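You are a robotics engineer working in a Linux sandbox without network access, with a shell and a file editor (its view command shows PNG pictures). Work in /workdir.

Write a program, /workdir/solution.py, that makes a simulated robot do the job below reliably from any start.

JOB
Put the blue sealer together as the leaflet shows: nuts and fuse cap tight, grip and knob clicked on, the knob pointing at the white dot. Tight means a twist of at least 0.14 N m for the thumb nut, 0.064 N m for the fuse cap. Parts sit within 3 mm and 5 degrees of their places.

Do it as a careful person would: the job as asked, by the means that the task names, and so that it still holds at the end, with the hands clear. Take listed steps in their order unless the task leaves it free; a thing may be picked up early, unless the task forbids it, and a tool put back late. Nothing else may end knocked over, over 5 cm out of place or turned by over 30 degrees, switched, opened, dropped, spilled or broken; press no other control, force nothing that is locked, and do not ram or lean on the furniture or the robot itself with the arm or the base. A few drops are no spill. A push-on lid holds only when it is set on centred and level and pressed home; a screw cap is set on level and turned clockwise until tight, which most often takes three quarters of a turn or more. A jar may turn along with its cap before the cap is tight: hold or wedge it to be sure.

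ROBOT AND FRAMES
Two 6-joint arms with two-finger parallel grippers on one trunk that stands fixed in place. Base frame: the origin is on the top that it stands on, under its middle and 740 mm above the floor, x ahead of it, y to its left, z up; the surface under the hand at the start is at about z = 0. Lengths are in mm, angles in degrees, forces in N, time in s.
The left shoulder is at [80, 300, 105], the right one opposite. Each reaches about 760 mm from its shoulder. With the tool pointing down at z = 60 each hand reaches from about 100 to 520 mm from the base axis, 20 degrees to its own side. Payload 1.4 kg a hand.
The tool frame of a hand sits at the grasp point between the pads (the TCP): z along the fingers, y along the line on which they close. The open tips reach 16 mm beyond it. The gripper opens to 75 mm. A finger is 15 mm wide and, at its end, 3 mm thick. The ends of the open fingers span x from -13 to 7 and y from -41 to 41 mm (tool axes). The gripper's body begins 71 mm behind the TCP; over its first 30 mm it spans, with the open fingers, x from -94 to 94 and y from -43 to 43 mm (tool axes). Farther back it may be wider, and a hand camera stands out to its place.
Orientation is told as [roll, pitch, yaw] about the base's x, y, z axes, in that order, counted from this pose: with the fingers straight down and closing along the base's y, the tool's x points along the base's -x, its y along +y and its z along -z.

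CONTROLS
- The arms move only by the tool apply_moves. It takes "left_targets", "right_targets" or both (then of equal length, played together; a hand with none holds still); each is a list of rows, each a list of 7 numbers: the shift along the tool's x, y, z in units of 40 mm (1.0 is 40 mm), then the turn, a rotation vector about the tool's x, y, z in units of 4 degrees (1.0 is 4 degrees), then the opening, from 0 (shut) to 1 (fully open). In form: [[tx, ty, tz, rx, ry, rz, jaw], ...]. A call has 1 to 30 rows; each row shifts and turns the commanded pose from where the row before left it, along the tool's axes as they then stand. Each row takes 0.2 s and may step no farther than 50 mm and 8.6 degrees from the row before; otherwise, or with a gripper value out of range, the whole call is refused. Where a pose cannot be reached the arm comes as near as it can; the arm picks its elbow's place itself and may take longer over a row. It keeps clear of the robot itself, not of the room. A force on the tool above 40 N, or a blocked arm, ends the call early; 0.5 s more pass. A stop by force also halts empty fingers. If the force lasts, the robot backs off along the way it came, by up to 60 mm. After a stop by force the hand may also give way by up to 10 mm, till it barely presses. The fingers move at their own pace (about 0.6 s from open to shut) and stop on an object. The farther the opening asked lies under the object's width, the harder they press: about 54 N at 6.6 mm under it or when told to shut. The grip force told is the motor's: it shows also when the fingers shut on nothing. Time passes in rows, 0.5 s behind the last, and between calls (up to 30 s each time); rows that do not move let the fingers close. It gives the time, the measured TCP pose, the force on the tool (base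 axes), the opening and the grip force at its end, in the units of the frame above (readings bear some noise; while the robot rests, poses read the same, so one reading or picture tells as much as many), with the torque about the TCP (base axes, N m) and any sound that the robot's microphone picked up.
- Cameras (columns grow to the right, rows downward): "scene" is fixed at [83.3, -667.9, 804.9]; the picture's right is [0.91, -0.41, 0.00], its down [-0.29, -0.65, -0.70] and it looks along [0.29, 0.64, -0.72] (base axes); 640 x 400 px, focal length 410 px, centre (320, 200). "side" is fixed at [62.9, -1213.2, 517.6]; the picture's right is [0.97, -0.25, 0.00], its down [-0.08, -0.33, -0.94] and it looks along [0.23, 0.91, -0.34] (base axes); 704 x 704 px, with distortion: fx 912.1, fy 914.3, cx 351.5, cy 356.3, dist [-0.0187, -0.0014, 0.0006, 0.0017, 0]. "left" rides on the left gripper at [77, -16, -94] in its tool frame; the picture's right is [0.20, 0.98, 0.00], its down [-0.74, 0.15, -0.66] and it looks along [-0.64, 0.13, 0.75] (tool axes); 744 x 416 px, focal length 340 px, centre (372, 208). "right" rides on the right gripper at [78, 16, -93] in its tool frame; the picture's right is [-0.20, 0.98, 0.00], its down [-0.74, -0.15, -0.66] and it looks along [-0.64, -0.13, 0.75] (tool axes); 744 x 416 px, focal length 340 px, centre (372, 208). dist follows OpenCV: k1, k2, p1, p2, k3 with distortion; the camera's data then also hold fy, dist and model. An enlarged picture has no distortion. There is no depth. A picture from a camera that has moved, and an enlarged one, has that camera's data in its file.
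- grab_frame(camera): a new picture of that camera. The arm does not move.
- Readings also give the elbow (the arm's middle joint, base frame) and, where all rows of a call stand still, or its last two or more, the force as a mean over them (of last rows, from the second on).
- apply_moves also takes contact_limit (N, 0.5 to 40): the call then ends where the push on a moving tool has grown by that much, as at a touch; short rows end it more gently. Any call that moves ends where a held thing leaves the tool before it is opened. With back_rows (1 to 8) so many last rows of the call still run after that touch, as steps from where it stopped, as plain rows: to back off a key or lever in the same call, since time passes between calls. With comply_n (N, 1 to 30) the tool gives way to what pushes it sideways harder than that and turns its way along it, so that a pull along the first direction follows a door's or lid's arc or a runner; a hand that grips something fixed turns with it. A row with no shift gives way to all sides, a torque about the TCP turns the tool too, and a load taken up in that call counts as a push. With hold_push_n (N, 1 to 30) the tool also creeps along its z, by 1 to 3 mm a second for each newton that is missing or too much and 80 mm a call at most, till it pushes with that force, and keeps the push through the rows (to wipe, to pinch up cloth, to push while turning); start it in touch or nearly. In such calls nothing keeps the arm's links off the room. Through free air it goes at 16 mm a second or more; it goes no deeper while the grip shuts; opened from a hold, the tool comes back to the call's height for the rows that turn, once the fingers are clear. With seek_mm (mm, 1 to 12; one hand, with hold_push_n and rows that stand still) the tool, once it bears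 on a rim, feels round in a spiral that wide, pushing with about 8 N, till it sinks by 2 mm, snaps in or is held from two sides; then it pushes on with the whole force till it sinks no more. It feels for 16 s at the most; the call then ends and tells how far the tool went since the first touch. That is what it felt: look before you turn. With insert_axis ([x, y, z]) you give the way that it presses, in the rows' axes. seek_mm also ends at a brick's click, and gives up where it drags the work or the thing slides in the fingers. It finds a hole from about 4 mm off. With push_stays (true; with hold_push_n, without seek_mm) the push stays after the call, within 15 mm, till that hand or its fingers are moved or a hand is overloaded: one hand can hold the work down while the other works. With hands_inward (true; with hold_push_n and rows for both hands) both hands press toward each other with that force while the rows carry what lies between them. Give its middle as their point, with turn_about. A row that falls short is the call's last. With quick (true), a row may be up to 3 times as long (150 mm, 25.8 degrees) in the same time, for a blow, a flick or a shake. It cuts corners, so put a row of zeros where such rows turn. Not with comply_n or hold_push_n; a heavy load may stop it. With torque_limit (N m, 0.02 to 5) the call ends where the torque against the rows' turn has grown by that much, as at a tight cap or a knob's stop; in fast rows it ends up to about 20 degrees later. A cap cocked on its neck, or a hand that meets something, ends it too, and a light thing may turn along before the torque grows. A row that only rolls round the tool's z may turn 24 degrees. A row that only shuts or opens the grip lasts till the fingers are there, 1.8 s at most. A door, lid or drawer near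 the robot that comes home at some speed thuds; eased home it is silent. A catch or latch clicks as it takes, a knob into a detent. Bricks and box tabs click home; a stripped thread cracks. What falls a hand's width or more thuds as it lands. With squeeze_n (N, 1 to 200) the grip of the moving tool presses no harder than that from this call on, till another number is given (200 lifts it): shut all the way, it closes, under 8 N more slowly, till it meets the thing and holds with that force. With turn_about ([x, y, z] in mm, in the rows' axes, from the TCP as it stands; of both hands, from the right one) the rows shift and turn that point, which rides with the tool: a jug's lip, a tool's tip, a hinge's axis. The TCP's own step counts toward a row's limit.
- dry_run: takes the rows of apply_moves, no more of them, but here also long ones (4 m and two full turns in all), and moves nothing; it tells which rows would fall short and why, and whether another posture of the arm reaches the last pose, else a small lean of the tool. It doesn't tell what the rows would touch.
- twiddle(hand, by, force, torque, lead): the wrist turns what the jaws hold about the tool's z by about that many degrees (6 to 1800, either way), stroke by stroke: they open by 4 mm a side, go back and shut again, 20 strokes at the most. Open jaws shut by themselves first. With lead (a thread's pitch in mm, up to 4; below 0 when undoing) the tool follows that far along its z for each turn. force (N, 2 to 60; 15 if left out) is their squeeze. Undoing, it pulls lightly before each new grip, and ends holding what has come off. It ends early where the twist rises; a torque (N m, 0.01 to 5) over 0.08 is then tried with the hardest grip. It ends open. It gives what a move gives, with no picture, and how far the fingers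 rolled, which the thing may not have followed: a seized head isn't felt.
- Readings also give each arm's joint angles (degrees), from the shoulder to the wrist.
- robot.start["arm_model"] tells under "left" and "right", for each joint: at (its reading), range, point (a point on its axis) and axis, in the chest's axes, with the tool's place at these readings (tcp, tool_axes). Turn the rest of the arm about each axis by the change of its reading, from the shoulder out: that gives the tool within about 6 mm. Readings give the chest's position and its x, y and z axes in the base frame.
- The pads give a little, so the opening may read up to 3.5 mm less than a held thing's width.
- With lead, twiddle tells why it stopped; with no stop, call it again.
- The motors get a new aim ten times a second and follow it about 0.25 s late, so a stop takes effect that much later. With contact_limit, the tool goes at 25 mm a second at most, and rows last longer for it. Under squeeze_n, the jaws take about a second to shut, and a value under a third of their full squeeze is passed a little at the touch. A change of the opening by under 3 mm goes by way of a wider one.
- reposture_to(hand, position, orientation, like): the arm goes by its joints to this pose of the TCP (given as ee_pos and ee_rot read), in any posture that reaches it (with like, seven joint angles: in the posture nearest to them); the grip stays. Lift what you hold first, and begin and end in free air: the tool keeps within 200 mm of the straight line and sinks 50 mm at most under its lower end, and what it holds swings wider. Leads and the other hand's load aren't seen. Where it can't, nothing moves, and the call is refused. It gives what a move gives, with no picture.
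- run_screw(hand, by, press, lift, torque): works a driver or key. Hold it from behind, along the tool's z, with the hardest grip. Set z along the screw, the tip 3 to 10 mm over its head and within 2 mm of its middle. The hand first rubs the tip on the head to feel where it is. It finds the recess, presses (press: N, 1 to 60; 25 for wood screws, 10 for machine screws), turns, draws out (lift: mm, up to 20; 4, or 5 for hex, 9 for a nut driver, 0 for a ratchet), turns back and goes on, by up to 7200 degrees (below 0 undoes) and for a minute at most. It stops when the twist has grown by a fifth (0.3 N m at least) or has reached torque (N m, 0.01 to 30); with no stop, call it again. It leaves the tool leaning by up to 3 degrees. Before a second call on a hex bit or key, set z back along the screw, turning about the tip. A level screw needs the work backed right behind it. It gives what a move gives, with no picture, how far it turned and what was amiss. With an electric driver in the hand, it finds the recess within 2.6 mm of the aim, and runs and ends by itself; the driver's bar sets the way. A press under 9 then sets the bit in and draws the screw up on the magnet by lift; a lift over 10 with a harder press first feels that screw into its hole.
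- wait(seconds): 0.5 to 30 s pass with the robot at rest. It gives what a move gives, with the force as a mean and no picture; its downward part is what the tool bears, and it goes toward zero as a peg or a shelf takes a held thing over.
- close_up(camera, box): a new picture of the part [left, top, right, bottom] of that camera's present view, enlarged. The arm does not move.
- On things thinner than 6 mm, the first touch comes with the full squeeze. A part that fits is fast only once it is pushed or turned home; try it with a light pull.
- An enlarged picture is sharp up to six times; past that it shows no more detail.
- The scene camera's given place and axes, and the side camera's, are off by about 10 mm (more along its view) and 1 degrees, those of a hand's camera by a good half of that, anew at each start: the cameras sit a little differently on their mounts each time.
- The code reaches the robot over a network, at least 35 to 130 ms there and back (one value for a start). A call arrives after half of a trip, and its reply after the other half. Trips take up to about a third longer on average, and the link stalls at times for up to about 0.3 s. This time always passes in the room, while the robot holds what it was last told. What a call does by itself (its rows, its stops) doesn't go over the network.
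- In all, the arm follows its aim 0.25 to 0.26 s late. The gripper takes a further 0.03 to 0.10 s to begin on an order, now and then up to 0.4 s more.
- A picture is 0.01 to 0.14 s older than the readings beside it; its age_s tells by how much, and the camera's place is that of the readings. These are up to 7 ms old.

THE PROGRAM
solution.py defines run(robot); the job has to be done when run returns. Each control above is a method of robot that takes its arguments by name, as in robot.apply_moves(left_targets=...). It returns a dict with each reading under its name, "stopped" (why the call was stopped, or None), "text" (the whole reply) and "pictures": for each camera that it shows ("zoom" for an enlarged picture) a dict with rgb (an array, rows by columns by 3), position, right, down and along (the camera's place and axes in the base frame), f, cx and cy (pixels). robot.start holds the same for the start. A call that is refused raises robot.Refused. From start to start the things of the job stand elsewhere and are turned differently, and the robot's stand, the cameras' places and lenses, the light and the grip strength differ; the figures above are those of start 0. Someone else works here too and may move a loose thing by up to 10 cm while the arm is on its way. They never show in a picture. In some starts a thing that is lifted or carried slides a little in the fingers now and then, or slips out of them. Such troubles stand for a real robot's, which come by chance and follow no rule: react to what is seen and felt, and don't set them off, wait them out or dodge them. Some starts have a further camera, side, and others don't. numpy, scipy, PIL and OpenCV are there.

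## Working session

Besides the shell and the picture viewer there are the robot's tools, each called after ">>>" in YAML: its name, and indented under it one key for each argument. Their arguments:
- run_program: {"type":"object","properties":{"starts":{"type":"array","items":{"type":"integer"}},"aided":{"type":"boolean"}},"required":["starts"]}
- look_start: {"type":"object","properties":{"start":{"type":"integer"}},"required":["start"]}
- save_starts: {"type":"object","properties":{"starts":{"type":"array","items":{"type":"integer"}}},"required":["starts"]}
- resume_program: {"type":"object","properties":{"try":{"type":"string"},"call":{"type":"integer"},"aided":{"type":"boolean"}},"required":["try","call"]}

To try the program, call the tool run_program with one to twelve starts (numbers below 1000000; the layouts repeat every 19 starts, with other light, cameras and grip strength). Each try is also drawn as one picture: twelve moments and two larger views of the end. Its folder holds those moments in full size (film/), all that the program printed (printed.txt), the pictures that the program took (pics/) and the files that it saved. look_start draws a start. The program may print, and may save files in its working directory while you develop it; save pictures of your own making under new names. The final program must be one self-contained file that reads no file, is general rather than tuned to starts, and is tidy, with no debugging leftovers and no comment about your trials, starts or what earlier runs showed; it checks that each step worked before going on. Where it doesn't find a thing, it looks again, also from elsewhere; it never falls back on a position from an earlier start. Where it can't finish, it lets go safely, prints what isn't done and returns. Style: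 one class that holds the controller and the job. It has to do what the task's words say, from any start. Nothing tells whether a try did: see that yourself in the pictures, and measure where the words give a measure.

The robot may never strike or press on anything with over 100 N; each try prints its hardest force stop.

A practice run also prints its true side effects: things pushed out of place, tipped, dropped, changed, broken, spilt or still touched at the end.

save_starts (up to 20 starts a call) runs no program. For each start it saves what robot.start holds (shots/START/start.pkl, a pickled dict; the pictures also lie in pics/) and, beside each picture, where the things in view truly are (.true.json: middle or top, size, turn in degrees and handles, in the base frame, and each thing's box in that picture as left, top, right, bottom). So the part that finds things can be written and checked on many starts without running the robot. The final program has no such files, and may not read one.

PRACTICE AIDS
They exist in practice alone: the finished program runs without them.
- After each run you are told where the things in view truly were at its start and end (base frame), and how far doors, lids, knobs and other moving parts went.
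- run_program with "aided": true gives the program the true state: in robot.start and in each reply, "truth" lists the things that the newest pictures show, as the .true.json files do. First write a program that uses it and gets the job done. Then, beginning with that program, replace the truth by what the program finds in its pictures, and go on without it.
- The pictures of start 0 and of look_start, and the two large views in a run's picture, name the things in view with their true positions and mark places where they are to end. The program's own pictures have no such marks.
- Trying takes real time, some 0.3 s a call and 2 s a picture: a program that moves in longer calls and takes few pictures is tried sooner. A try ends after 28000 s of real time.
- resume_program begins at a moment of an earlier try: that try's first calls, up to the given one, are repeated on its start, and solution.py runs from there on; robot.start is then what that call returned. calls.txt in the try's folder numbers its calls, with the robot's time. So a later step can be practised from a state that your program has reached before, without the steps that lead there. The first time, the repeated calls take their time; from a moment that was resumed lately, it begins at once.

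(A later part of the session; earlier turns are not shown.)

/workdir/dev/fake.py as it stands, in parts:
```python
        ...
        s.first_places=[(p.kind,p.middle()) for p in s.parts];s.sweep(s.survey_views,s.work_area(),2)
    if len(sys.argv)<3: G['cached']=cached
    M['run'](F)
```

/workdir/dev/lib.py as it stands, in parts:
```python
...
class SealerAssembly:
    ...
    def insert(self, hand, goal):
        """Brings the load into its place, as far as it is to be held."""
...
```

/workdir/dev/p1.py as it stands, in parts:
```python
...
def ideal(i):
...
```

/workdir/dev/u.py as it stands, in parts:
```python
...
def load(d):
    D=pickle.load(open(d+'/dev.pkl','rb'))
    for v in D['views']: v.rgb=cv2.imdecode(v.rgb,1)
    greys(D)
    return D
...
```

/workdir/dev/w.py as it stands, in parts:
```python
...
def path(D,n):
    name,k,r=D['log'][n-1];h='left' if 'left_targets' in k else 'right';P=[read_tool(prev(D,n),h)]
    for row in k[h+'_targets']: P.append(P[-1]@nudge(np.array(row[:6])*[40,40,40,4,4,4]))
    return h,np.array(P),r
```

```bash
cd /workdir/src; cat g_handle.py
```

```text
    # -------- handling

    def surroundings(self, kind, pose, margin):
        return apply(pose, grid(*np.transpose([kind.low - margin, kind.high + margin])))

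    def open_for(self, hand, posture, openings, enough, without=()):
        """Chooses the widest of some openings that leaves the hand room enough in a posture, else the roomiest."""
        openings = np.minimum(openings, FULL_OPENING)
        self.jaw[hand] = openings[self.clearance(hand, [posture] * len(openings), openings, (), without).clip(None, enough).argmax()]

    def approach(self, hand, part, pose, grasp):
        """Brings the open hand in front of a part."""
        posture = self.posture(hand, pose @ part.kind.grasps[grasp] @ shift(z=-45))
        self.open_for(hand, posture, part.kind.widths[grasp] + np.arange(40, 7, -8), 8)
        self.go(hand, posture)

    def enclose(self, hand, part, pose, grasp):
        """Brings the open fingers round a part."""
        kind, tool = part.kind, pose @ part.kind.grasps[grasp]
        self.open_for(hand, self.posture(hand, tool), kind.widths[grasp] + np.arange(14, 5, -2), 3, [part])
        tips, back = apply(kind.grasps[grasp], TIP * UP)[0], -kind.grasps[grasp][:3, Z]
        deep = np.clip((np.where(back > 0, kind.high - tips, tips - kind.low) / abs(back).clip(1e-3)).min() + 4, 7, 22)
        self.glide(hand, tool @ shift(z=-deep - 10), pace=8)
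        self.arrive(hand, tool @ shift(z=-deep), 1.3)
        self.glide(hand, tool, pace=2.5)

    def feel_table(self, hand):
        """The table's height beside a part that the fingers are round, as their tips feel it, if they can get there."""
        tool, tips = self.tool(hand), grid((-4.7, 3.8), (self.jaw[hand] / 2 + 1) * np.array([-1, 1]), [TIP])
        height = apply(tool, tips)[:, Z].min()
        if height > 13 or self.clearance(hand, self.posture(hand, shift(z=2 - height) @ tool), self.jaw[hand])[0] < 0.3:
            return None
        self.glide(hand, shift(z=-height - 7) @ tool, pace=2.5)
        return apply(self.tool(hand), tips)[:, Z].min()

    def clasp(self, hand, part, pose, grasp):
        """Shuts the fingers on a part and checks that they have it."""
        kind, tool = part.kind, pose @ part.kind.grasps[grasp]
        if length(place_of(tool) - place_of(self.tool(hand))) > 8:
            self.refused[hand].append(self.posture(hand, tool))
            raise Setback(f"the fingers did not get round the {kind.name}")
        self.grip(hand, 0, squeeze_n=kind.squeeze)
        self.note("gripped", kind.name, self.opening(hand), step_between(tool, self.tool(hand)))
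        if not max(kind.widths[grasp] - 3, 1) < self.opening(hand) < kind.widths[grasp] + 4:
            self.mistakes.append((kind, apply(pose, kind.middle)[0]))
            if part.pose is not None:
                part.lose(fallen=not kind.long)
            raise Setback(f"the {kind.name} was not caught")
        part.pose, part.grasp, part.in_hand = None, grasp, between_pads(inverse(self.tool(hand)) @ pose, kind.squared[grasp])
        self.load[hand] = part

    def take(self, hand, part, pose, grasp):
        """Takes hold of a part where it lies."""
        kind, part.pose = part.kind, pose
        self.park(OTHER[hand])
        self.approach(hand, part, pose, grasp)
        view = self.look(hand, self.surroundings(kind, pose, 14))
        pose, score = self.refind(view, part, [7, 18])
        self.note("before", kind.name, score, step_between(part.pose, pose), view.n, pose)
        if score < (0.12 if kind in (FUSE, ELEMENT) else 0.25) - 0.03 * self.setbacks:
            raise Setback(f"the {kind.name} is not where it was")
        part.pose = pose
        self.enclose(hand, part, pose, grasp)
        bottom = extent(kind.bodies, pose)[0][Z]
        table = self.feel_table(hand) if bottom < 4 else None
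        self.note("table", table, bottom)
        if table is not None:
            sight = place_of(view.camera) - part.middle()
            pose = shift(*sight * (min(table, 6) - bottom) / sight[Z]) @ pose
            self.enclose(hand, part, pose, grasp)
        self.clasp(hand, part, pose, grasp)

    def lift(self, hand):
        """Lifts the load, unless it turns out to be something that is fast."""
        part, start = self.load[hand], self.tool(hand)
        self.glide(hand, shift(z=16) @ start)
        self.note("lifted", (self.tool(hand) - start)[Z, 3])
        if (self.tool(hand) - start)[Z, 3] < 6:
            self.glide(hand, start)
            self.let_go(hand)
            self.mistakes += [(part.kind, part.middle())] * 2
            part.lose()
            raise Setback(f"what was taken for the {part.kind.name} is fast")
        self.glide(hand, shift(z=26) @ self.tool(hand), pace=10)

    def hand_over(self, hand, passing):
        """Passes a hand's load to the other hand."""
        taker, part = OTHER[hand], self.load[hand]
        self.go(hand, passing.posture)
        self.approach(taker, part, self.tool(hand) @ part.in_hand @ passing.turned, passing.second)
        tool = self.tool(hand)
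        points = np.vstack([self.surroundings(part.kind, tool @ part.in_hand, 12), apply(tool, grid((-30, 10), (-30, 30), [-20]))])
        mine, theirs = ([self.look(who), self.look(who, points)] for who in (hand, taker))
        bodies = hand_bodies(self.opening(hand)) + placed(part.kind.bodies, part.in_hand, True)
        bare = [altered(view, blockers=view.blockers[:2]) for view in theirs]
        seen = search(bare[:1], bodies, tool, grid(*[spaced(12, 1.5)] * 3, [0], [0], [0]), 2.5)[0]
        seen, score = fit(bare, bodies, tool, (6, 6, 6, 1, 1, 1), 8, seen)
        self.note("passing", part.kind.name, score, step_between(tool, seen), [v.n for v in mine + theirs], tool, seen, part.in_hand, self.opening(hand))
        for view in theirs:
            view.camera = tool @ inverse(seen) @ view.camera
        self.sight_load(hand, mine + theirs)
        pose = seen @ part.in_hand @ passing.turned
        self.enclose(taker, part, pose, passing.second)
        self.clasp(taker, part, pose, passing.second)
        self.load[hand] = None
        self.back_off(hand)
        self.park(hand)

    def sight_base(self, hand, points):
        """A whole picture, one enlarged round some points, and the base's pose as they show it."""
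        views = [self.look(hand), self.look(hand, points)]
        loads = [(part.kind.bodies, self.tool(holder) @ part.in_hand, 2.0) for holder, part in self.load.items() if part is not None]
        seen = [altered(view, blockers=view.blockers + loads) for view in self.screened(views, (), BASE)]
        guess, slack = levelled(self.base, BASE_HEIGHT), (12, 12, 5, 0.8, 0.8, 3)
        pose = search(seen[:1], self.sealer, self.base, steps_round(self.base, seen[0], spaced(12, 1), spaced(4, 4), yaw=spaced(3, 1.5)), 1.5)[0]
        pose = fit(seen[:1], self.sealer, guess, slack, 6, pose)[0]
        pose, score = fit(seen, self.sealer, guess, slack, 5, pose)
        self.note("base", score, step_between(guess, pose), views[0].n, pose)
        self.base_lost = score < 0.4
        if self.base_lost:
            raise Setback("the base was not made out")
        return views, pose

    def observe(self, hand, points, watched=True):
        """Pictures of work on the base from the working hand and from the other, brought into line by the base."""
        views, self.base = self.sight_base(hand, points)
        if watched:
            more, base = self.sight_base(OTHER[hand], points)
            for view in more:
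                view.camera = self.base @ inverse(base) @ view.camera
            views += more
        for view in views:
            view.blockers = view.blockers + [(self.sealer, self.base, -0.5)]
        return views

    def watch(self, hand, kind, pose, crossing=(), unlike=()):
        """Sends a hand to where its camera sees a part and the base, from above or `crossing` some directions."""
        part = apply(pose, grid(np.linspace(kind.low[X], kind.high[X], 5), [0], np.linspace(kind.low[Z] + 2, kind.high[Z], 3)))
        points, self.jaw[hand] = np.vstack([part, apply(self.base, BASE_TOP)]), FULL_OPENING
        for share in (0.25, 0.8):
            worth = np.repeat([0.7, share], [len(part), len(BASE_TOP)])
            joints, quality = self.vantage(hand, points, (200, 400) if len(crossing) else (170, 260), worth, unlike, crossing)
            if np.count_nonzero(quality[len(part):]) > 4:
                break
        self.go(hand, joints)

    def watch_load(self, hand, unlike=()):
        """Sends the other hand to where it sees a hand's load from aside."""
        part, tool = self.load[hand], self.tool(hand)
        self.watch(OTHER[hand], part.kind, tool @ part.in_hand, tool[:3, (X, Z)].T, unlike)

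    def gather(self, kind, pose):
        """Sends both hands to look at a place on the base, and tells the one that looks from above."""
        hand = self.nearest(place_of(pose))
        self.park(OTHER[hand])
        self.watch(hand, kind, pose)
        self.watch(OTHER[hand], kind, pose, [unit(place_of(self.tool(hand) @ self.mount[hand]) - place_of(pose))])
        return hand

    def sight_load(self, hand, views):
        """Brings up to date how a part sits in the hand, if the pictures leave no doubt. Tells how well they show it."""
        part, tool = self.load[hand], self.tool(hand)
        kind, guess = part.kind, tool @ between_pads(part.in_hand, part.kind.squared[part.grasp])
        pose, trust = sight_held([coarsened(view, guess) for view in views], kind, tool, guess)
        self.note("load", kind.name, trust, step_between(tool @ PINCH, pose @ inverse(guess) @ tool @ PINCH), [v.n for v in views], pose, self.base, [agreement(coarsened(v, guess), kind.bodies, pose, 1.2) for v in views[1::2]])
        if not kind.long:
            trust -= np.interp(length(apply(pose, kind.middle) - apply(guess, kind.middle))[0], [3, 10], [0, 0.15])
        if trust > TRUSTED:
            part.in_hand = inverse(tool) @ pose
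        return trust

    def tool_for(self, hand, goal, lift):
        """The tool's pose that holds its load `lift` short of a goal on the base."""
        part = self.load[hand]
        return self.base @ shift(*lift * part.kind.way) @ goal @ inverse(part.in_hand)

    def misses(self, kind, pose, goal):
        """How far a part's ends are from their places at most: along the way that it comes, and across it."""
        gaps = apply(inverse(self.base) @ pose, kind.ends) - apply(goal, kind.ends)
        askew = 0.6 * abs(yaw_of(inverse(self.base @ goal) @ pose)) if kind is KNOB else 0
        return (gaps @ kind.way).max(), max(length(np.cross(gaps, kind.way)).max(), askew)

    def at_place(self, kind, middle, goal):
        """Whether a part with its middle there is in its place, or partly so."""
        gap = apply(inverse(self.base), middle)[0] - apply(goal, kind.middle)[0]
        return gap @ kind.way < kind.entry + 2 and length(np.cross(gap, kind.way)) < 7

    def held_misses(self, hand, goal):
        part = self.load[hand]
        return self.misses(part.kind, self.tool(hand) @ part.in_hand, goal)

    def measure(self, hand, goal):
        """Looks at the base and at the load, unless that is deep in its place, and tells how it misses its goal."""
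        part = self.load[hand]
        kind, sunk = part.kind, part.kind.entry - self.held_misses(hand, goal)[0]
        points = np.vstack([self.surroundings(kind, pose, 8) for pose in (self.base @ goal, self.tool(hand) @ part.in_hand)])
        if kind in (FUSE, CAP, PIN, GRIP) and sunk > 6 - 2 * (kind is GRIP):
            self.observe(hand, points, False)
        else:
            tried = []
            while self.sight_load(hand, self.observe(hand, points)) < TRUSTED - 0.04 * self.setbacks and sunk < 1:
                tried.append(self.joints(OTHER[hand]))
                if len(tried) > 2:
                    part.fallen = True
                    raise Setback(f"the {kind.name} does not sit in the fingers as it should")
                self.watch_load(hand, tried)
        self.note("misses", *self.held_misses(hand, goal), step_between(self.base @ goal, self.tool(hand) @ part.in_hand))
        return self.held_misses(hand, goal)

    def inspect(self, hand, part, goal, watched=True):
        """Looks where a part is that should be at its goal, and tells how far short of it."""
        kind, place = part.kind, self.base @ goal
        self.grip(hand, FULL_OPENING)
        views = self.observe(hand, self.surroundings(kind, place, 14), watched)
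        place, loose = self.base @ goal, watched and kind not in (FUSE, PIN)
        lift, x, y, yaw = grid(np.arange(-2, kind.entry + 2), spaced(4 * loose * (not kind.long), 1), spaced(4 * loose, 1),
                               spaced(600 / kind.high[X] * kind.long * loose, 70 / kind.high[X])).T
        trials = [self.base @ shift(*np.outer(lift, kind.way).T) @ goal @ shift(x, y) @ turn(Z, yaw) @ inverse(place),
                  place @ shift(spaced(12 * kind.long * loose, 0.7)) @ inverse(place)]
        slack = (3, 3, 4, 2 - 1.5 * kind.long, 2, 4) if loose else (*0.3 + 4 * abs(kind.way @ goal[:3, :3]), 0.3, 0.3, 0.3)
        part.pose, score = sight_moved(views, kind, place, trials, slack)
        self.note("inspect", kind.name, score, step_between(place, part.pose), [v.n for v in views], part.pose, self.base, [agreement(coarsened(v, place), kind.bodies, part.pose, 1.2) for v in views[1::2]])
        if score < 0.35:
            part.lose()
            return np.inf
        return self.misses(kind, part.pose, goal)[0]

    def back_off(self, hand):
        """Opens the fingers a little and draws them back."""
        self.grip(hand, self.opening(hand) + 9)
        self.glide(hand, self.tool(hand) @ shift(z=-14), pace=3)
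        self.glide(hand, self.tool(hand) @ shift(z=-28), pace=10)

    def let_go(self, hand):
        part, self.load[hand] = self.load[hand], None
        part.pose, part.in_hand = self.tool(hand) @ part.in_hand, None
        self.back_off(hand)

    def set_down(self, hand, pose):
        """Lets the load go on the table."""
        part = self.load[hand]
        tool = pose @ inverse(part.in_hand)
        self.go(hand, self.posture(hand, shift(z=28) @ tool))
        self.glide(hand, shift(z=-3) @ tool)
        self.let_go(hand)
        part.pose, part.fallen = pose, part.fallen or pose[Z, :3] @ part.kind.rests[0][Z, :3] < 0.99

    def put_away(self, hand):
        """Sets the load down wherever that is easy, upright if it can be."""
        part = self.load[hand]
        self.park(OTHER[hand])
        kind, hanging = part.kind, DOWN @ part.in_hand
        hanging = shift(z=max(-extent(kind.bodies, hanging)[0][Z], TIP + 2)) @ hanging
        for rest in kind.rests[:1] + [released for released, *_ in kind.stopovers[1:]] + kind.rests[1:] + [hanging]:
            poses = (self.free_spots(part, rest) @ rest)[:, None] @ kind.turns
            far = length(place_of(poses) - place_of(self.tool(hand))) / 300
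            costs = self.rate(hand, poses @ inverse(part.in_hand), far, self.opening(hand) + 9, np.outer([1.5, 28], UP), part)
            if np.isfinite(costs).any():
                return self.set_down(hand, poses[np.unravel_index(costs.argmin(), costs.shape)])
        raise Setback(f"there is no place for the {kind.name}")

    def rub(self, part, spots, moves):
        """Brings the shut fingertips down to the handiest of some spots on or beside a part, and through moves from there."""
        yaw, tilt, lean = grid(np.arange(0, 360, 30), spaced(50, 10), spaced(45, 15)).T
        tools = shift(*spots.T)[:, None] @ turn(Z, yaw) @ turn(Y, tilt) @ turn(X, lean) @ DOWN @ shift(z=-TIP)
        on_top = moves[0][Z] < -5
        lifts = np.array([0 * UP, moves[-1] * (1, 1, 0) * on_top, 22 * UP]) + 3 * UP
        costs = {hand: self.rate(hand, tools, np.arange(len(spots))[:, None] / 2, 0, lifts, part if on_top else None) for hand in SIDES}
        hand = min(SIDES, key=lambda hand: costs[hand].min())
        if not np.isfinite(costs[hand]).any():
            raise Setback(f"the {part.kind.name} can't be reached")
        tool = tools[np.unravel_index(costs[hand].argmin(), costs[hand].shape)]
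        self.park(OTHER[hand])
        self.jaw[hand] = FULL_OPENING / 2
        self.go(hand, self.posture(hand, shift(z=25) @ tool @ shift(z=-20)))
        before, on_base, points = part.pose, inverse(self.base) @ part.pose, self.surroundings(part.kind, part.pose, 14)
        if part.middle()[Z] > BASE_HEIGHT:
            self.observe(hand, points, False)
            part.pose = self.base @ on_base
        else:
            part.pose = self.refind(self.look(hand, points), part, [7, 18])[0]
        tool = part.pose @ inverse(before) @ tool
        self.note("rub", part.kind.name, hand, costs[hand].min(), -tool[2, 2], step_between(before, part.pose))
        self.jaw[hand] = 0
        self.glide(hand, shift(z=22) @ tool, pace=8)
        self.arrive(hand, shift(z=15) @ tool, 1.3)
        self.glide(hand, *shift(*np.transpose(moves)) @ tool, pace=2.5)
        self.note("rubbed", step_between(tool, self.tool(hand)), np.array(self.reply[hand + "_wrist_force"]))
        self.glide(hand, self.tool(hand) if on_top else tool)
        self.glide(hand, shift(z=30) @ self.tool(hand), pace=6)

    def drag(self, part):
        """Slides a part that is hard to take toward where there is more room and the reach is shorter."""
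        kind, (far, angle) = part.kind, grid([55, 95], np.arange(16) * np.pi / 8).T
        moves = np.c_[far * np.cos(angle), far * np.sin(angle), 0 * far]
        points = apply(part.pose, kind.balls[:, :3]) + np.multiply.outer([0.2, 0.45, 0.7, 1], moves)[:, :, None]
        room = self.gaps(points, 0, [part], floor=False).min(2).clip(None, 50).sum(0)
        reach = np.min([abs(length(part.middle() + moves - place_of(root)) - 300).clip(130) for root in self.roots.values()], 0)
        move = moves[(room - reach / 2 - far / 8 + self.random.random(len(far)) * 8 * self.setbacks).argmax()]
        body = kind.bodies[0]
        spots = apply(part.pose, body.middle + np.outer([0, -0.3, 0.3, -0.6, 0.6][:1 + 4 * kind.long], body.half * AHEAD))
        spots[:, Z] = extent(kind.bodies if kind is PIN else [body], part.pose)[1][Z]
        self.note("drag", kind.name, part.middle(), move)
        self.rub(part, spots, np.array([0 * move, move]) - 10 * UP)
        part.pose = shift(*move) @ part.pose
        part.lose(fallen=not kind.long)

    def fetch(self, kind, goal, part=None):
        """Gets a part into a hand in a grasp that suits its goal. Tells the hand and how the part is to be turned there."""
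        for attempt in range(7):
            parts = self.locate(kind) if part is None or part.pose is None else [part]
            parts = [part for part in parts if part.middle()[Z] > BASE_HEIGHT / 2] or parts
            plan = self.plan(parts, goal)
            part = parts[0] if plan is None else plan.part
            there = part.clicked or self.at_place(kind, part.middle(), goal)
            if not there:
                if not self.examine(part, self.nearest(part.middle()) if plan is None else plan.hand):
                    continue
                plan = self.plan([part], goal)
            draggable = kind.long and extent(kind.bodies, part.pose)[0][Z] < 4 and attempt < 2
            if plan is None or draggable and plan.cost > (12, 7.5, np.inf)[self.setbacks % 3]:
                self.drag(part)
                continue
            self.note("plan", kind.name, plan.hand, plan.cost, plan.final, plan.passing is not None, -(plan.start @ kind.grasps[plan.grasp])[2, 2], kind.rough[plan.grasp])
            hand, end = plan.hand, inverse(self.base) @ plan.end
            self.take(hand, part, plan.start, plan.grasp)
            if not (there and plan.final):
                self.lift(hand)
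            if plan.passing is not None:
                self.hand_over(hand, plan.passing)
                hand = OTHER[hand]
            if plan.final:
                return hand, end
            if plan.passing is None:
                self.set_down(hand, plan.end)
            else:
                self.put_away(hand)
        raise Setback(f"the {kind.name} could not be taken in a way that suits its place")
```

```bash
cd /workdir/src; cat h_fit.py
```

```text
    # -------- fitting

    def hover(self, hand, goal, lift):
        part = self.load[hand]
        self.arrive(hand, self.tool_for(hand, goal, lift), 0.8, apply(part.in_hand, part.kind.balls[:, :3]))

    def line_up(self, hand, goal, lift):
        """Brings the load in line with its goal, `lift` short of it, and tells how far short it is then seen."""
        for attempt in range(4):
            self.hover(hand, goal, lift)
            short, aside = self.measure(hand, goal)
            if aside < 1 + 0.3 * attempt:
                break
        return short

    def wiggle(self, hand, tool, middle, way, arm=np.inf):
        """Feels round in a spiral about a pose of the tool, across a way and, with an `arm`, turning about `middle`."""
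        count = np.arange(1, 29)
        size = np.interp(count, [0, 22, 28], [1, 4.5, 0])
        first = unit(np.cross(way, (1, 0, 0)))
        across = np.outer(size * np.cos(0.8 * count), first) + np.outer(size * np.sin(0.8 * count), np.cross(way, first))
        tools = shift(*(middle + across).T) @ turn(Z, np.degrees(size * np.sin(0.5 * count) / arm)) @ shift(*-middle) @ tool
        self.steer(hand, [self.posture(hand, pose) for pose in (*tools, tool)])

    def peck(self, hand, goal, short):
        """Taps round about the mouth where the load is held up. Gives the step from the goal to where it went in."""
        way = self.load[hand].kind.way
        for count in range(1, 13):
            angle = 2.4 * count + self.setbacks
            near = shift(*1.15 * np.sqrt(count) * (np.cos(angle) * AHEAD + np.sin(angle) * np.cross(way, AHEAD))) @ goal
            self.glide(hand, self.tool_for(hand, near, short + 4))
            self.hover(hand, near, short + 4)
            self.glide(hand, self.tool_for(hand, near, short - 5), pace=2)
            if self.held_misses(hand, goal)[0] < short - 2.5:
                return step_between(goal, near)
        return np.zeros(6)

    def corrected(self, hand, goal, bias):
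        """A step from the goal to aim at, changed so as to make up for how far aside of it the load is."""
        part = self.load[hand]
        way, off = part.kind.way @ goal[:3, :3], step_between(self.base @ goal, self.tool(hand) @ part.in_hand)
        aside = np.r_[off[:3] - way * (off[:3] @ way), 0, 0, off[5] * way[Z] * (part.kind.period > 0)]
        return (bias - 0.6 * aside).clip(-MOST_BIAS, MOST_BIAS)

    def centre(self, hand, goal, lift, bias=np.zeros(6)):
        """Slides a load that is in its place to the middle of its play, and tells how it then misses its goal."""
        for attempt in range(6):
            self.glide(hand, self.tool_for(hand, goal @ nudge(bias), lift), pace=1.5)
            short, aside = self.measure(hand, goal)
            if aside < 1.1 + 0.15 * attempt:
                break
            bias = self.corrected(hand, goal, bias)
        return short, aside

    def advance(self, hand, goal, short):
        """Moves the load in, a little at a time, and feels round where it is held up. Tells whether it got in."""
        part, snags, snagged, bias = self.load[hand], 0, False, np.zeros(6)
        kind, way = part.kind, self.base[:3, :3] @ part.kind.way
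        while snags < 3:
            at_mouth = short > kind.entry - 2.5
            depth = max(min(short, kind.entry) - (5.5 if snagged or at_mouth else 10), kind.drop - 1.5)
            if snagged and at_mouth and (snags > 1 or kind in (PIN, CAP)):
                bias = self.peck(hand, goal, short)
            else:
                tool = self.tool_for(hand, goal @ nudge(bias), depth)
                self.glide(hand, tool, pace=2)
                if snagged:
                    self.wiggle(hand, tool, place_of(self.base @ goal), way, 100 if kind.long and way[Z] > 0.5 else np.inf)
            before, (short, aside) = short, self.measure(hand, goal)
            bias = self.corrected(hand, goal, bias)
            if part.clicked or short < min(kind.entry - 1.6, kind.drop + kind.play + 0.8):
                if kind in (COVER, LEVER):
                    return max(self.centre(hand, goal, -0.5, bias)) < 3
                if part.clicked or aside < 3.3:
                    self.glide(hand, self.tool_for(hand, goal @ nudge(bias / 2), kind.drop - (5 if kind is PIN else 1.5)), pace=2.5)
                    return True
            snagged = short > min(before, kind.entry) - 2 or short > depth + 4
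            snags += snagged
        return False

    def insert(self, hand, goal):
        """Brings the load into its place, as far as it is to be held."""
        part = self.load[hand]
        kind = part.kind
        part.insertions += 1
        if not self.at_place(kind, apply(self.tool(hand) @ part.in_hand, kind.middle)[0], goal):
            self.go(hand, self.posture(hand, shift(z=16) @ self.tool_for(hand, goal, kind.entry + 5)))
        self.watch_load(hand)
        short, aside = self.measure(hand, goal)
        for _ in range(1 if kind is CAP else 2):
            tool = self.tool_for(hand, goal, kind.drop)
            posture = self.posture(hand, tool)
            if (self.clearance(hand, posture, self.opening(hand), (), [part], PARKED)[0] < -4 - self.setbacks
                    or length(step_between(tool, tool_at(self.roots[hand], posture))[3:]) > 8):
                raise Setback(f"the {kind.name} has shifted too far in the fingers")
            if short > kind.entry - 1.6 or aside > (9 if kind in (COVER, LEVER) else 3.3):
                if short < kind.entry + 2:
                    self.glide(hand, shift(*(kind.entry + 4 - short) * self.base[:3, :3] @ kind.way) @ self.tool(hand))
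                    part.clicked = False
                short = self.line_up(hand, goal, kind.entry + 4)
            if self.advance(hand, goal, short):
                return
            short, aside = self.held_misses(hand, goal)[0], np.inf
        raise Setback(f"the {kind.name} does not go in")

    def press(self, hand, goal):
        """Presses the load down on its place till it clicks, or with about 30 N."""
        part, tool = self.load[hand], self.tool_for(hand, goal, 0)
        for depth in range(5, 80, 5):
            if part.clicked or self.reply[hand + "_wrist_force"][Z] > 30 or (tool - self.tool(hand))[Z, 3] > 8:
                break
            if self.lead(hand, [self.posture(hand, shift(z=-depth) @ tool)] * 2):
                break
            self.note("press", depth, np.array(self.reply[hand + "_wrist_force"]), step_between(tool, self.tool(hand)), self.reply.get("heard"))
        self.steer(hand, [self.posture(hand, self.tool(hand))] * 2)

    def strokes(self, axis, width):
        """The hand, and the tool's poses about an upright axis, for the longest and straightest stroke clockwise."""
        yaws, found = np.arange(360, -360, -7.5), []
        for hand in SIDES:
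            x, y, _ = place_of(axis) - place_of(self.roots[hand])
            radial = shift(*place_of(axis)) @ turn(Z, np.degrees(np.arctan2(y, x)))
            for rise, outward, tilt in grid([0, 1.5], [0, 5, 10, 15], [0, -10, 10, -20, 20, -30, 30]):
                tools = radial @ shift(z=rise) @ turn(Y, -outward) @ turn(Z, yaws) @ turn(Y, tilt) @ DOWN @ shift(z=4 - TIP)
                free = np.isfinite(self.toil(hand, tools, 8 * UP))
                if free.any():
                    free[free] = self.clearance(hand, joints_for(self.roots[hand], tools[free]), width + 10, (), self.parts, PARKED) > 1.8 - self.setbacks / 2
                    run = max(np.split(np.arange(len(yaws)), np.flatnonzero(np.diff(free)) + 1), key=lambda run: free[run].sum())
                    found.append((free[run].sum() / (1 + rise / 5 + (outward / 7) ** 2 + (tilt / 20) ** 2), hand, tools[run]))
        worth, hand, tools = max(found, key=lambda option: option[0], default=(0, None, None))
        if not worth or len(tools) < 6:
            raise Setback("there is no room to turn the hand")
        return hand, tools

    def screw(self, part, goal):
        """Screws a part down, stroke by stroke with a light grip, then tightens it with the hardest.
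        The strokes are quick only where little but the wrist's roll moves, else the arm would shake."""
        kind = part.kind
        head = shift(z=kind.high[Z] - 3.5)
        hand, tools = self.strokes(self.base @ goal @ head, kind.width)
        tools = inverse(self.base) @ tools
        self.note("strokes", hand, len(tools), np.degrees(np.arccos(-tools[[0, -1], 2, 2].clip(-1, 1))))
        self.park(OTHER[hand])
        at, self.jaw[hand] = len(tools) // 2, kind.width + 11
        self.go(hand, self.posture(hand, self.base @ shift(z=kind.drop + 32) @ tools[at]))
        lift = min(self.inspect(hand, part, goal, False), kind.drop + 1)
        self.jaw[hand] = kind.width + 11
        self.glide(hand, self.base @ shift(z=lift + 22) @ tools[at], pace=10)
        self.arrive(hand, self.base @ shift(z=lift + 10) @ tools[at], 1.3)
        self.glide(hand, self.base @ shift(z=lift) @ tools[at])
        for _ in range(int(3200 / 7.5 / (len(tools) - 1)) + 3):
            postures = np.array([self.posture(hand, tool) for tool in self.base @ shift(z=lift) @ tools])
            stride = 3 if abs(postures[3:] - postures[:-3])[:, :5].max() < 5 else 1
            self.steer(hand, [*postures[at:0:-stride], postures[0]], quick=stride > 1)
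            self.learn_sag(hand, postures[0], 0.5)
            self.grip(hand, 0, squeeze_n=10)
            if abs(self.opening(hand) - kind.width) > 3:
                raise Setback(f"the fingers lost the {kind.name}")
            stopped = self.lead(hand, [*postures[stride:-1:stride], postures[-1]], torque_limit=0.1 if kind.twist > 0.1 else 0.06, quick=stride > 1)
            at = abs(postures[:, 5] - self.joints(hand)[5]).argmin()
            self.note("stroke", at, self.reply[hand + "_torque"][Z], self.opening(hand), apply(inverse(self.base @ goal) @ self.tool(hand), [(0, 0, TIP)])[0], stopped and stopped[20:60], self.reply.get("heard"))
            lift, stiff = max(0.0, lift - at * 7.5 / 360 * 0.8), "torque" in str(stopped) or self.reply[hand + "_torque"][Z] > 0.12
            self.grip(hand, kind.width + 11)
            if stiff:
                self.steer(hand, [*postures[at:0:-stride], postures[0]], quick=stride > 1)
                tight = self.tighten(hand, postures, kind.twist)
                at = abs(postures[:, 5] - self.joints(hand)[5]).argmin()
                if tight:
                    self.back_off(hand)
                    return hand
                self.grip(hand, kind.width + 11)
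        raise Setback(f"the {kind.name} does not get tight")

    def tighten(self, hand, postures, twist):
        """Turns on in small steps till the readings, which include the wrist's friction, show well over a twist."""
        self.grip(hand, 0, squeeze_n=200)
        twists, wanted = [0.0], 0.07 + 1.6 * twist
        for share in np.arange(0.3, min(len(postures) - 1, 64 * twist), 2 * twist):
            posture = postures[int(share)] + share % 1 * (postures[int(share) + 1] - postures[int(share)])
            self.steer(hand, [posture] * 2)
            twists.append(self.reply[hand + "_torque"][Z])
            if np.mean(twists[-2:]) > wanted or twists[-1] > 1.3 * wanted:
                self.note("tight", np.round(twists, 2).tolist(), self.reply.get("heard"))
                return True
        self.note("not tight", np.round(twists, 2).tolist())
        return False

    # -------- the steps

    def find_peg(self, goal):
        """The palm grip's place on the pressure arm, which has some play on its hinge."""
        hand = self.gather(GRIP, self.base @ goal @ shift(z=-16))
        views = self.observe(hand, self.surroundings(GRIP, self.base @ goal @ shift(z=-10), 25))
        for view in views:
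            view.blockers = view.blockers[:-1]
        arm = self.base @ goal @ inverse(PEG)
        hinge = arm @ shift(132, 0, 11)
        yaw, pitch = grid(spaced(3.5, 0.15), spaced(1.2, 0.15)).T
        pose, score = sight_moved(views, LEVER, arm, [hinge @ turn(Z, yaw) @ turn(Y, pitch) @ inverse(hinge)], (1, 3, 2, 0.3, 0.6, 1.2))
        self.note("inspect", LEVER.name, score, step_between(arm, pose), [v.n for v in views], pose, self.base, [likeness(v, LEVER.bodies, pose) for v in views[1::2]])
        if score < 0.3:
            raise Setback("the peg was not made out")
        return shift(*place_of(inverse(self.base) @ pose @ PEG))

    def sits(self, part, goal):
        """Whether a part was last seen sitting as it should before any screwing."""
        if part is None or part.pose is None or part.suspect:
            return False
        kind, play = part.kind, part.kind.play + min(0.2 * self.setbacks, 0.6)
        short, aside = self.misses(kind, part.pose, goal)
        return (part.clicked or part.pushes >= kind.pushes) and short < play + (kind.drop if kind.twist else 0) and aside < play

    def rub_in(self, part, goal):
        """Works a clamp strip that lies on its dowels down onto them, since the fingers can't grasp it there."""
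        spot = (40 * np.sign((part.pose[:3, X] @ UP) or 1), 0, part.kind.high[Z])
        spots = apply(part.pose, [spot])
        size, angle = np.linspace(0, 4, 16), np.arange(16) * 1.2
        move = (apply(self.base @ goal, [spot]) - spots) * (1, 1, 0)
        self.rub(part, spots, np.vstack([0 * move, move + np.c_[size * np.cos(angle), size * np.sin(angle), 0 * size], move]) - 7 * UP)

    def push_home(self, part, goal):
        """Pushes a part that is nearly in its place with the shut fingertips: the pin on its head, others from above."""
        kind = part.kind
        if kind is PIN:
            head, way = apply(self.base @ goal, [(kind.low[X], 0, -3)]), self.base[:3, :3] @ kind.way
            gap = max(self.misses(kind, part.pose, goal)[0], 0) + 12
            self.rub(part, head + gap * way, np.outer([0, -gap - 6], way))
        else:
            self.rub(part, apply(part.pose, [kind.high * UP]), np.outer([-10, -25 - 5 * part.pushes], UP))
        part.pushes += 1

    def set_in(self, kind, goal, part):
        """Fetches a part, brings it into its place and lets it go. Tells the part and the hand."""
        hand, end = self.fetch(kind, goal, part)
        part = self.load[hand]
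        if not (kind is GRIP and part.clicked):
            self.insert(hand, end)
        if kind.clicks:
            self.press(hand, end)
        if kind is GRIP and part.clicked:
            self.centre(hand, shift(y=-goal[Y, 3]) @ end, 1)
        self.let_go(hand)
        part.suspect = False
        return part, hand

    def part_near(self, kind, goal):
        """The part that an earlier attempt has left at or near its place, if any."""
        return next((part for part in self.parts if part.kind is kind and part.middle() is not None
                     and length(part.middle() - apply(self.base @ goal, kind.middle)[0]) < kind.entry + 25), None)

    def install(self, kind, goal):
        """Fits a part and checks it."""
        place = self.find_peg(goal) if kind is GRIP and not self.parts[0].clicked else goal
        part = self.part_near(kind, place)
        if part is not None:
            self.inspect(self.gather(kind, self.base @ place), part, place)
        if not self.sits(part, goal):
            hand, begun = None, self.setbacks % 3 and part is not None and part.pose is not None
            if begun and kind is STRIP:
                self.rub_in(part, goal)
            elif not (begun and kind.pushes and not part.clicked and self.at_place(kind, part.middle(), place)):
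                part, hand = self.set_in(kind, place, part)
            if kind.pushes and not part.clicked:
                self.push_home(part, place)
                hand = None
            self.inspect(hand or self.gather(kind, self.base @ goal), part, goal)
            if not self.sits(part, goal):
                raise Setback(f"the {kind.name} does not sit right")
        if kind is GRIP:
            self.push_home(Part(PIN, self.base @ HINGE), HINGE)
        if kind.twist and self.inspect(self.screw(part, goal), part, goal, False) > 2.5 + self.setbacks / 2:
            raise Setback(f"the {kind.name} is not down on its seat")
        self.parts.remove(part)

    def reopen(self, kind, suspect):
        """Counts an earlier step as not done, so that its part is looked at again or, if `suspect`, set in anew."""
        for number in self.done:
            if STEPS[number][0] is kind:
                self.parts.insert(0, Part(kind, self.base @ STEPS[number][1], suspect=suspect))
                self.set_done([other for other in self.done if other != number])

    def carry_out(self, last):
        """Does the leaflet's steps up to one. A cap that has been taken off again may have drawn out the fuse,
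        and a pin that does not go in may mean that the pressure arm's hole is out of line."""
        kind, goal = STEPS[last]
        part = self.parts[0]
        if part.kind is kind and kind in (CAP, PIN) and part.insertions > (kind is PIN) and self.part_near(kind, goal) is None:
            part.insertions = 0
            self.reopen(FUSE if kind is CAP else LEVER, kind is PIN)
        for number in range(last + 1):
            if number not in self.done:
                self.install(*STEPS[number])
                self.set_done(self.done + [number])

    def draw_clear(self, hand):
        """Draws a hand back from whatever it is at."""
        part = self.load[hand]
        if part is not None and part.clicked:
            self.let_go(hand)
        elif part is not None:
            middle = apply(self.tool(hand) @ part.in_hand, part.kind.middle)[0]
            if any(kind is part.kind and self.at_place(kind, middle, goal) for kind, goal in STEPS):
                self.glide(hand, shift(*self.base[:3, :3] @ part.kind.way * (part.kind.entry + 6)) @ self.tool(hand))
        if self.clearance(hand, self.joints(hand), self.opening(hand), self.load_balls(hand))[0] < 8:
            if self.load[hand] is None:
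                self.back_off(hand)
            self.glide(hand, shift(z=20) @ self.tool(hand))

    def recover(self):
        """Brings both hands into free air, and empty, after a setback."""
        for hand in sorted(SIDES, key=lambda hand: self.load[hand] is not None):
            with suppress(Setback):
                self.draw_clear(hand)
            if self.load[hand] is not None:
                self.put_away(hand)
        if self.base_lost:
            self.relocate_base()

    def persist(self, action, tries):
        """Tries an action again and again till it works, and tells whether it did."""
        for self.setbacks in range(tries):
            try:
                if self.setbacks:
                    self.recover()
                action()
                return True
            except (Setback, ValueError) as setback:
                print(f"Setback: {setback}")
                self.note("setback", repr(setback))
        return False

    def clear_away(self):
        self.recover()
        for hand in SIDES:
            self.jaw[hand] = FULL_OPENING
            self.park(hand)

    def assemble(self):
        """Does the whole job, or as much of it as can be done in the leaflet's order."""
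        if self.persist(self.calibrate, 3) and self.persist(self.survey, 3):
            for number in range(len(STEPS)):
                if not self.persist(partial(self.carry_out, number), 14):
                    break
        self.persist(self.clear_away, 4)
        left = ", ".join(kind.name for number, (kind, _) in enumerate(STEPS) if number not in self.done)
        print(f"Not done: {left}." if left else "The sealer is put together.")


def run(robot):
    SealerAssembly(robot).assemble()
```

```bash
cd /workdir/dev; export OMP_NUM_THREADS=1; cat > /tmp/a.py <<'E'
import sys; sys.path.insert(0,'/workdir/dev')
from lib import *
import pickle
np.set_printoptions(precision=2,suppress=True,linewidth=200)
D=pickle.load(open('/tmp/fake7/dev.pkl','rb'))
for n in D['notes']: print(n)
print(D['base'])
from p1 import ideal
print(ideal(7).base)
v=D['views'][-1]; print(v.rgb.shape)
im=[cv2.imdecode(v.rgb,1) for v in D['views'][:8]]
cv2.imwrite('/workdir/pics/s.png',cv2.resize(np.vstack([np.hstack(im[i:i+2]) for i in (0,2,4,6)])[...,::-1],None,fx=.6,fy=.6))
E
python /tmp/a.py; cat p1.py; cat n.py
```

```text
(12, 7.700000000000003, 'base', np.float64(0.08951944395709872))
(14, 9.4, 'base', np.float64(0.3588771079793896))
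(16, 11.499999999999995, 'base', np.float64(0.0500221900395592))
(18, 14.199999999999987, 'base', np.float64(0.5336205171665737))
(18, 14.199999999999987, 'misfit', 1, np.float64(0.09424762086892152), np.float64(0.03676722222927371))
(20, 19.299999999999972, 'base', np.float64(0.3875886376654514))
(22, 20.79999999999997, 'base', np.float64(0.3843780667153574))
(24, 25.499999999999954, 'misfit', 2, np.float64(0.31612244884862056), np.float64(0.22882321670877717))
(26, 27.39999999999995, 'base', np.float64(0.43602217431542023))
(28, 32.69999999999993, 'base', np.float64(0.3611840215535292))
(30, 38.60000000000001, 'base', np.float64(0.4703111591394105))
(30, 38.60000000000001, 'misfit', 3, np.float64(0.30633257033287953), np.float64(0.17170614870198903))
(32, 42.300000000000054, 'base', np.float64(0.4214685213844662))
(34, 44.40000000000008, 'base', np.float64(0.4828620084410426))
(34, 44.40000000000008, 'misfit', 4, np.float64(0.32120569255431997), np.float64(0.18320342846724627))
(37, 49.400000000000134, 'base', np.float64(0.4874042672185838))
(37, 49.400000000000134, 'misfit', 5, np.float64(0.29256162266959246), np.float64(0.13913860146730322))
(39, 54.7000000000002, 'base', np.float64(0.3558285715027086))
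(41, 56.40000000000022, 'base', np.float64(0.37798200252667147))
(43, 62.300000000000296, 'base', np.float64(0.4157251848183999))
(45, 64.20000000000032, 'base', np.float64(0.4387533314838488))
(47, 66.30000000000034, 'base', np.float64(0.37590240293683347))
(49, 67.40000000000035, 'base', np.float64(0.34863911062636593))
(51, 72.90000000000042, 'base', np.float64(0.25019470799263466))
(53, 74.60000000000043, 'base', np.float64(0.3550178250065254))
(55, 79.10000000000049, 'base', np.float64(0.3520068893595988))
(57, 84.00000000000055, 'base', np.float64(0.4434693695711288))
(59, 89.70000000000063, 'base', np.float64(0.4682016189579734))
(59, 89.70000000000063, 'misfit', 6, np.float64(0.3246289526231926), np.float64(0.1975627253194947))
(61, 91.20000000000064, 'base', np.float64(0.3624407126487899))
[[  0.11   0.99   0.   428.33]
 [ -0.99   0.11   0.    47.99]
 [  0.     0.     1.    50.  ]
 [  0.     0.     0.     1.  ]]
[[  0.1    0.99   0.   429.78]
 [ -0.99   0.1    0.    47.4 ]
 [  0.     0.     1.    50.  ]
 [  0.     0.     0.     1.  ]]
(35185,)
from u import *
def ideal(i):
    D=start(i)
    class R: start=D
    s=SealerAssembly(R);s.base=true_base(i);T=truth(i);by=s.base[1,3]
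    s.limits=np.array([(-200,-600,0),(700,by+385,800.)])
    s.fixtures=[(LEAFLET,shift(510,by-10)@LEANING)]
    s.joints=lambda h:PARKED
    for p in s.parts:
        ts=[t for t in T if t['name']==p.kind.name]
        if not ts: continue
        t=ts[0];T.remove(t);k=p.kind;p.pose=shift(*t['centre'][:2])@turn(Z,t['yaw']+(90 if k is PIN else 0))@(shift(-18) if k is PIN else SAME)@k.rests[0]
        if k is PIN: p.pose=shift(z=t['centre'][2]-7)@p.pose
        if k is ELEMENT: s.fixtures.append((BOARD,levelled(p.pose,0)@shift(0,-35)@turn(Z,0)));p.pose=shift(z=14)@p.pose
    room=pickle.load(open("room.pkl","rb"))
    if i in room: l,w,b=room[i];s.fixtures=[(LEAFLET,l),(BOARD,b)];s.limits[1,1]=w
    b=s.board
    next(p for p in s.parts if p.kind is FUSE).pose=b@shift(-60,-30,8)
    return s
if __name__=='__main__':
  for i in map(int,sys.argv[1:]):
    s=ideal(i);out=[];t0=time.time()
    for kind,goal in STEPS:
        txt=kind.name.split()[-1]+':'
        for n in range(3):
            p=s.plan([p for p in s.parts if p.kind is kind],goal)
            if p is None: txt+='FAIL';break
            tool=p.start@kind.grasps[p.grasp]
            txt+=f"{p.hand[0]}{np.degrees(np.arccos(-tool[2,2].clip(-1,1))):.0f}/{p.cost:.0f}{'H' if p.passing else ''}{'r' if kind.rough[p.grasp] else ''} "
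            if p.final: break
            p.part.pose=p.end
        if kind.twist:
            try:
                h,t=s.strokes(s.base@goal@shift(z=kind.high[2]-3.5),kind.width);txt+=f"S{len(t)}/{np.degrees(np.arccos(-t[:,2,2].clip(-1,1))).max():.0f}"
            except Setback: txt+='NOSTROKE'
        s.parts.remove(p.part if p else [q for q in s.parts if q.kind is kind][0]);s.sealer=s.sealer+placed(kind.bodies,goal);out.append(txt.strip())
    print(i,round(time.time()-t0),' '.join(out))
from u import *
np.set_printoptions(precision=1)
def notes(D,a=0,b=1e9,skip=()):
    arr=[]
    for n in D['notes']:
        if not a<=n[0]<=b or n[2] in skip or n[2] in KINDS: continue
        if n[2]=='arrive':
            if n[3]==0: arr.append('|')
            arr.append(f'{n[4]:.1f}');continue
        if arr: print('   arr',' '.join(arr));arr=[]
        if n[2]=='misses': print('    miss',np.round(n[3:5],1),n[5]);continue
        if n[2]=='table' and n[3] is None: continue
        print(n[0],round(n[1]),*[(round(float(x),2) if isinstance(x,float) else [round(float(y),2) for y in x] if isinstance(x,list) else x) for x in n[2:] if not(isinstance(x,np.ndarray) and x.ndim>1 or isinstance(x,list) and isinstance(x[0],int) or x is None)])
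KINDS={k.name:k for k,_ in STEPS}
def pic(D,n,scale=1,which=(1,3)):
    V={v.n:v for v in D['views']};poses=[x for x in n[4:] if isinstance(x,np.ndarray) and x.ndim==2]
    if n[2]=='before': return [overlay(V[n[6]],[(KINDS[n[3]].bodies,poses[0])],scale)]
    return [overlay(V[k],[(BASE,poses[1]),(KINDS[n[3]].bodies,poses[0])],scale) for j,k in enumerate(n[6]) if j in which]
def span(D,name,k=0):
    ends=[0]+[n[0] for n in D['notes'] if n[2]=='done'];names=[n[3] for n in D['notes'] if n[2]=='done']
    i=[j for j,x in enumerate(names) if name in x][k];return ends[i]+1,ends[i+1]
def get(r,i): return load(f'/tmp/fake{i}') if r==0 else load([d for d in runs(r) if sno(d)==i][0])
def show(D,ns,name='s',scale=1,cols=2,which=(1,3)):
    sheet([im for n in D['notes'] if n[2] in('load','inspect','before') and n[0] in ns for im in pic(D,n,1,which)],cols,name,scale)

def calls(D,a,b,off=0):
    for i,(name,k,r) in enumerate(D['log'],1+off):
        if a<=i<=b and name=='apply_moves':
            h='left' if 'left_targets' in k else 'right'
            print(i,h[0],len(k[h+'_targets']),r['time'],r[h+'_ee_pos'],r[h+'_ee_rot'],r[h+'_wrist_force'],r[h+'_grip_width'],r[h+'_grasp_force'],r.get('heard') or '',(r['stopped'] or '')[:70],[x for x in r if 'reach' in x] or '')
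if __name__=='__main__':
    D=get(int(sys.argv[1]),int(sys.argv[2]));A=sys.argv[3:]
    a,b=(0,1e9) if not A else map(int,A[:2]) if A[0].isdigit() else span(D,A[0],int((A+[0])[1]));notes(D,a,b,('base',))
```

```bash
cd /workdir/dev; export OMP_NUM_THREADS=1; cat /tmp/f3.txt | tail -5; ls -la /tmp/fake3; sed -i "s/    if len(sys.argv)<3: G\['cached'\]=cached/    def surveyed(s):\n        cached(s);s.first_places=[];s.survey();print([(p.kind.name,round(p.score,2),None if p.pose is None else min(round(length(p.middle()-q.middle()),1) for q in F.w.parts if q.kind.name==p.kind.name)) for p in s.parts])\n    G['cached']=cached if len(sys.argv)<3 else surveyed/" fake.py; tail -5 fake.py; (STEPS='[]' timeout 500 python fake.py 7 x > /tmp/f7.txt 2>&1 &) ; STEPS='[4,10]' DROPS='timer knob' timeout 500 python fake.py 3 2>&1 | tail; python n.py 0 3 | cut -c1-200 | head -90; cat /tmp/f7.txt
```

```text
== timer knob False 1055 242
FAKE drop fuse cap [0. 0. 1.] [183.  28.  -0.]
Setback: the fuse cap slipped out of the left hand
== fuse cap True 1227 61
== pressure arm True 1289 51
total 8
drwxr-xr-x  2 agent agent 4096 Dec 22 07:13 .
drwxrwxrwt 14 root  root  4096 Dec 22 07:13 ..
        s.first_places=[(p.kind,p.middle()) for p in s.parts];s.sweep(s.survey_views,s.work_area(),2)
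    def surveyed(s):
        cached(s);s.first_places=[];s.survey();print([(p.kind.name,round(p.score,2),None if p.pose is None else min(round(length(p.middle()-q.middle()),1) for q in F.w.parts if q.kind.name==p.kind.name)) for p in s.parts])
    G['cached']=cached if len(sys.argv)<3 else surveyed
    M['run'](F)
== strip cover True 58 10
[('insulating bar', 0.0, None), ('heating element', 0.0, None), ('thumb nut', np.float64(0.82), np.float64(0.1)), ('thumb nut', np.float64(0.81), np.float64(0.1)), ('strip cover', np.float64(0.92), np.float64(1.0)), ('clamp strip', np.float64(0.9), np.float64(0.1)), ('clamp strip', np.float64(0.89), np.float64(0.2)), ('thumb nut', np.float64(0.81), np.float64(0.1)), ('thumb nut', np.float64(0.79), np.float64(0.1)), ('fuse', 1.0, np.float64(0.5)), ('timer knob', np.float64(0.91), np.float64(0.1)), ('fuse cap', np.float64(0.94), np.float64(0.1)), ('pressure arm', 0.0, None), ('hinge pin', np.float64(0.92), np.float64(0.1)), ('palm grip', np.float64(0.99), np.float64(0.1))]
sim 90 cpu 44 real 44 {'apply_moves': 2, 'reposture_to': 0, 'grab_frame': 2, 'close_up': 1} calls 77Traceback (most recent call last):
  File "/workdir/dev/n.py", line 32, in <module>
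    D=get(int(sys.argv[1]),int(sys.argv[2]));A=sys.argv[3:]
  File "/workdir/dev/n.py", line 22, in get
    def get(r,i): return load(f'/tmp/fake{i}') if r==0 else load([d for d in runs(r) if sno(d)==i][0])
                         ~~~~^^^^^^^^^^^^^^^^^
  File "/workdir/dev/u.py", line 61, in load
    D=pickle.load(open(d+'/dev.pkl','rb'))
                  ~~~~^^^^^^^^^^^^^^^^^^^
FileNotFoundError: [Errno 2] No such file or directory: '/tmp/fake3/dev.pkl'
```

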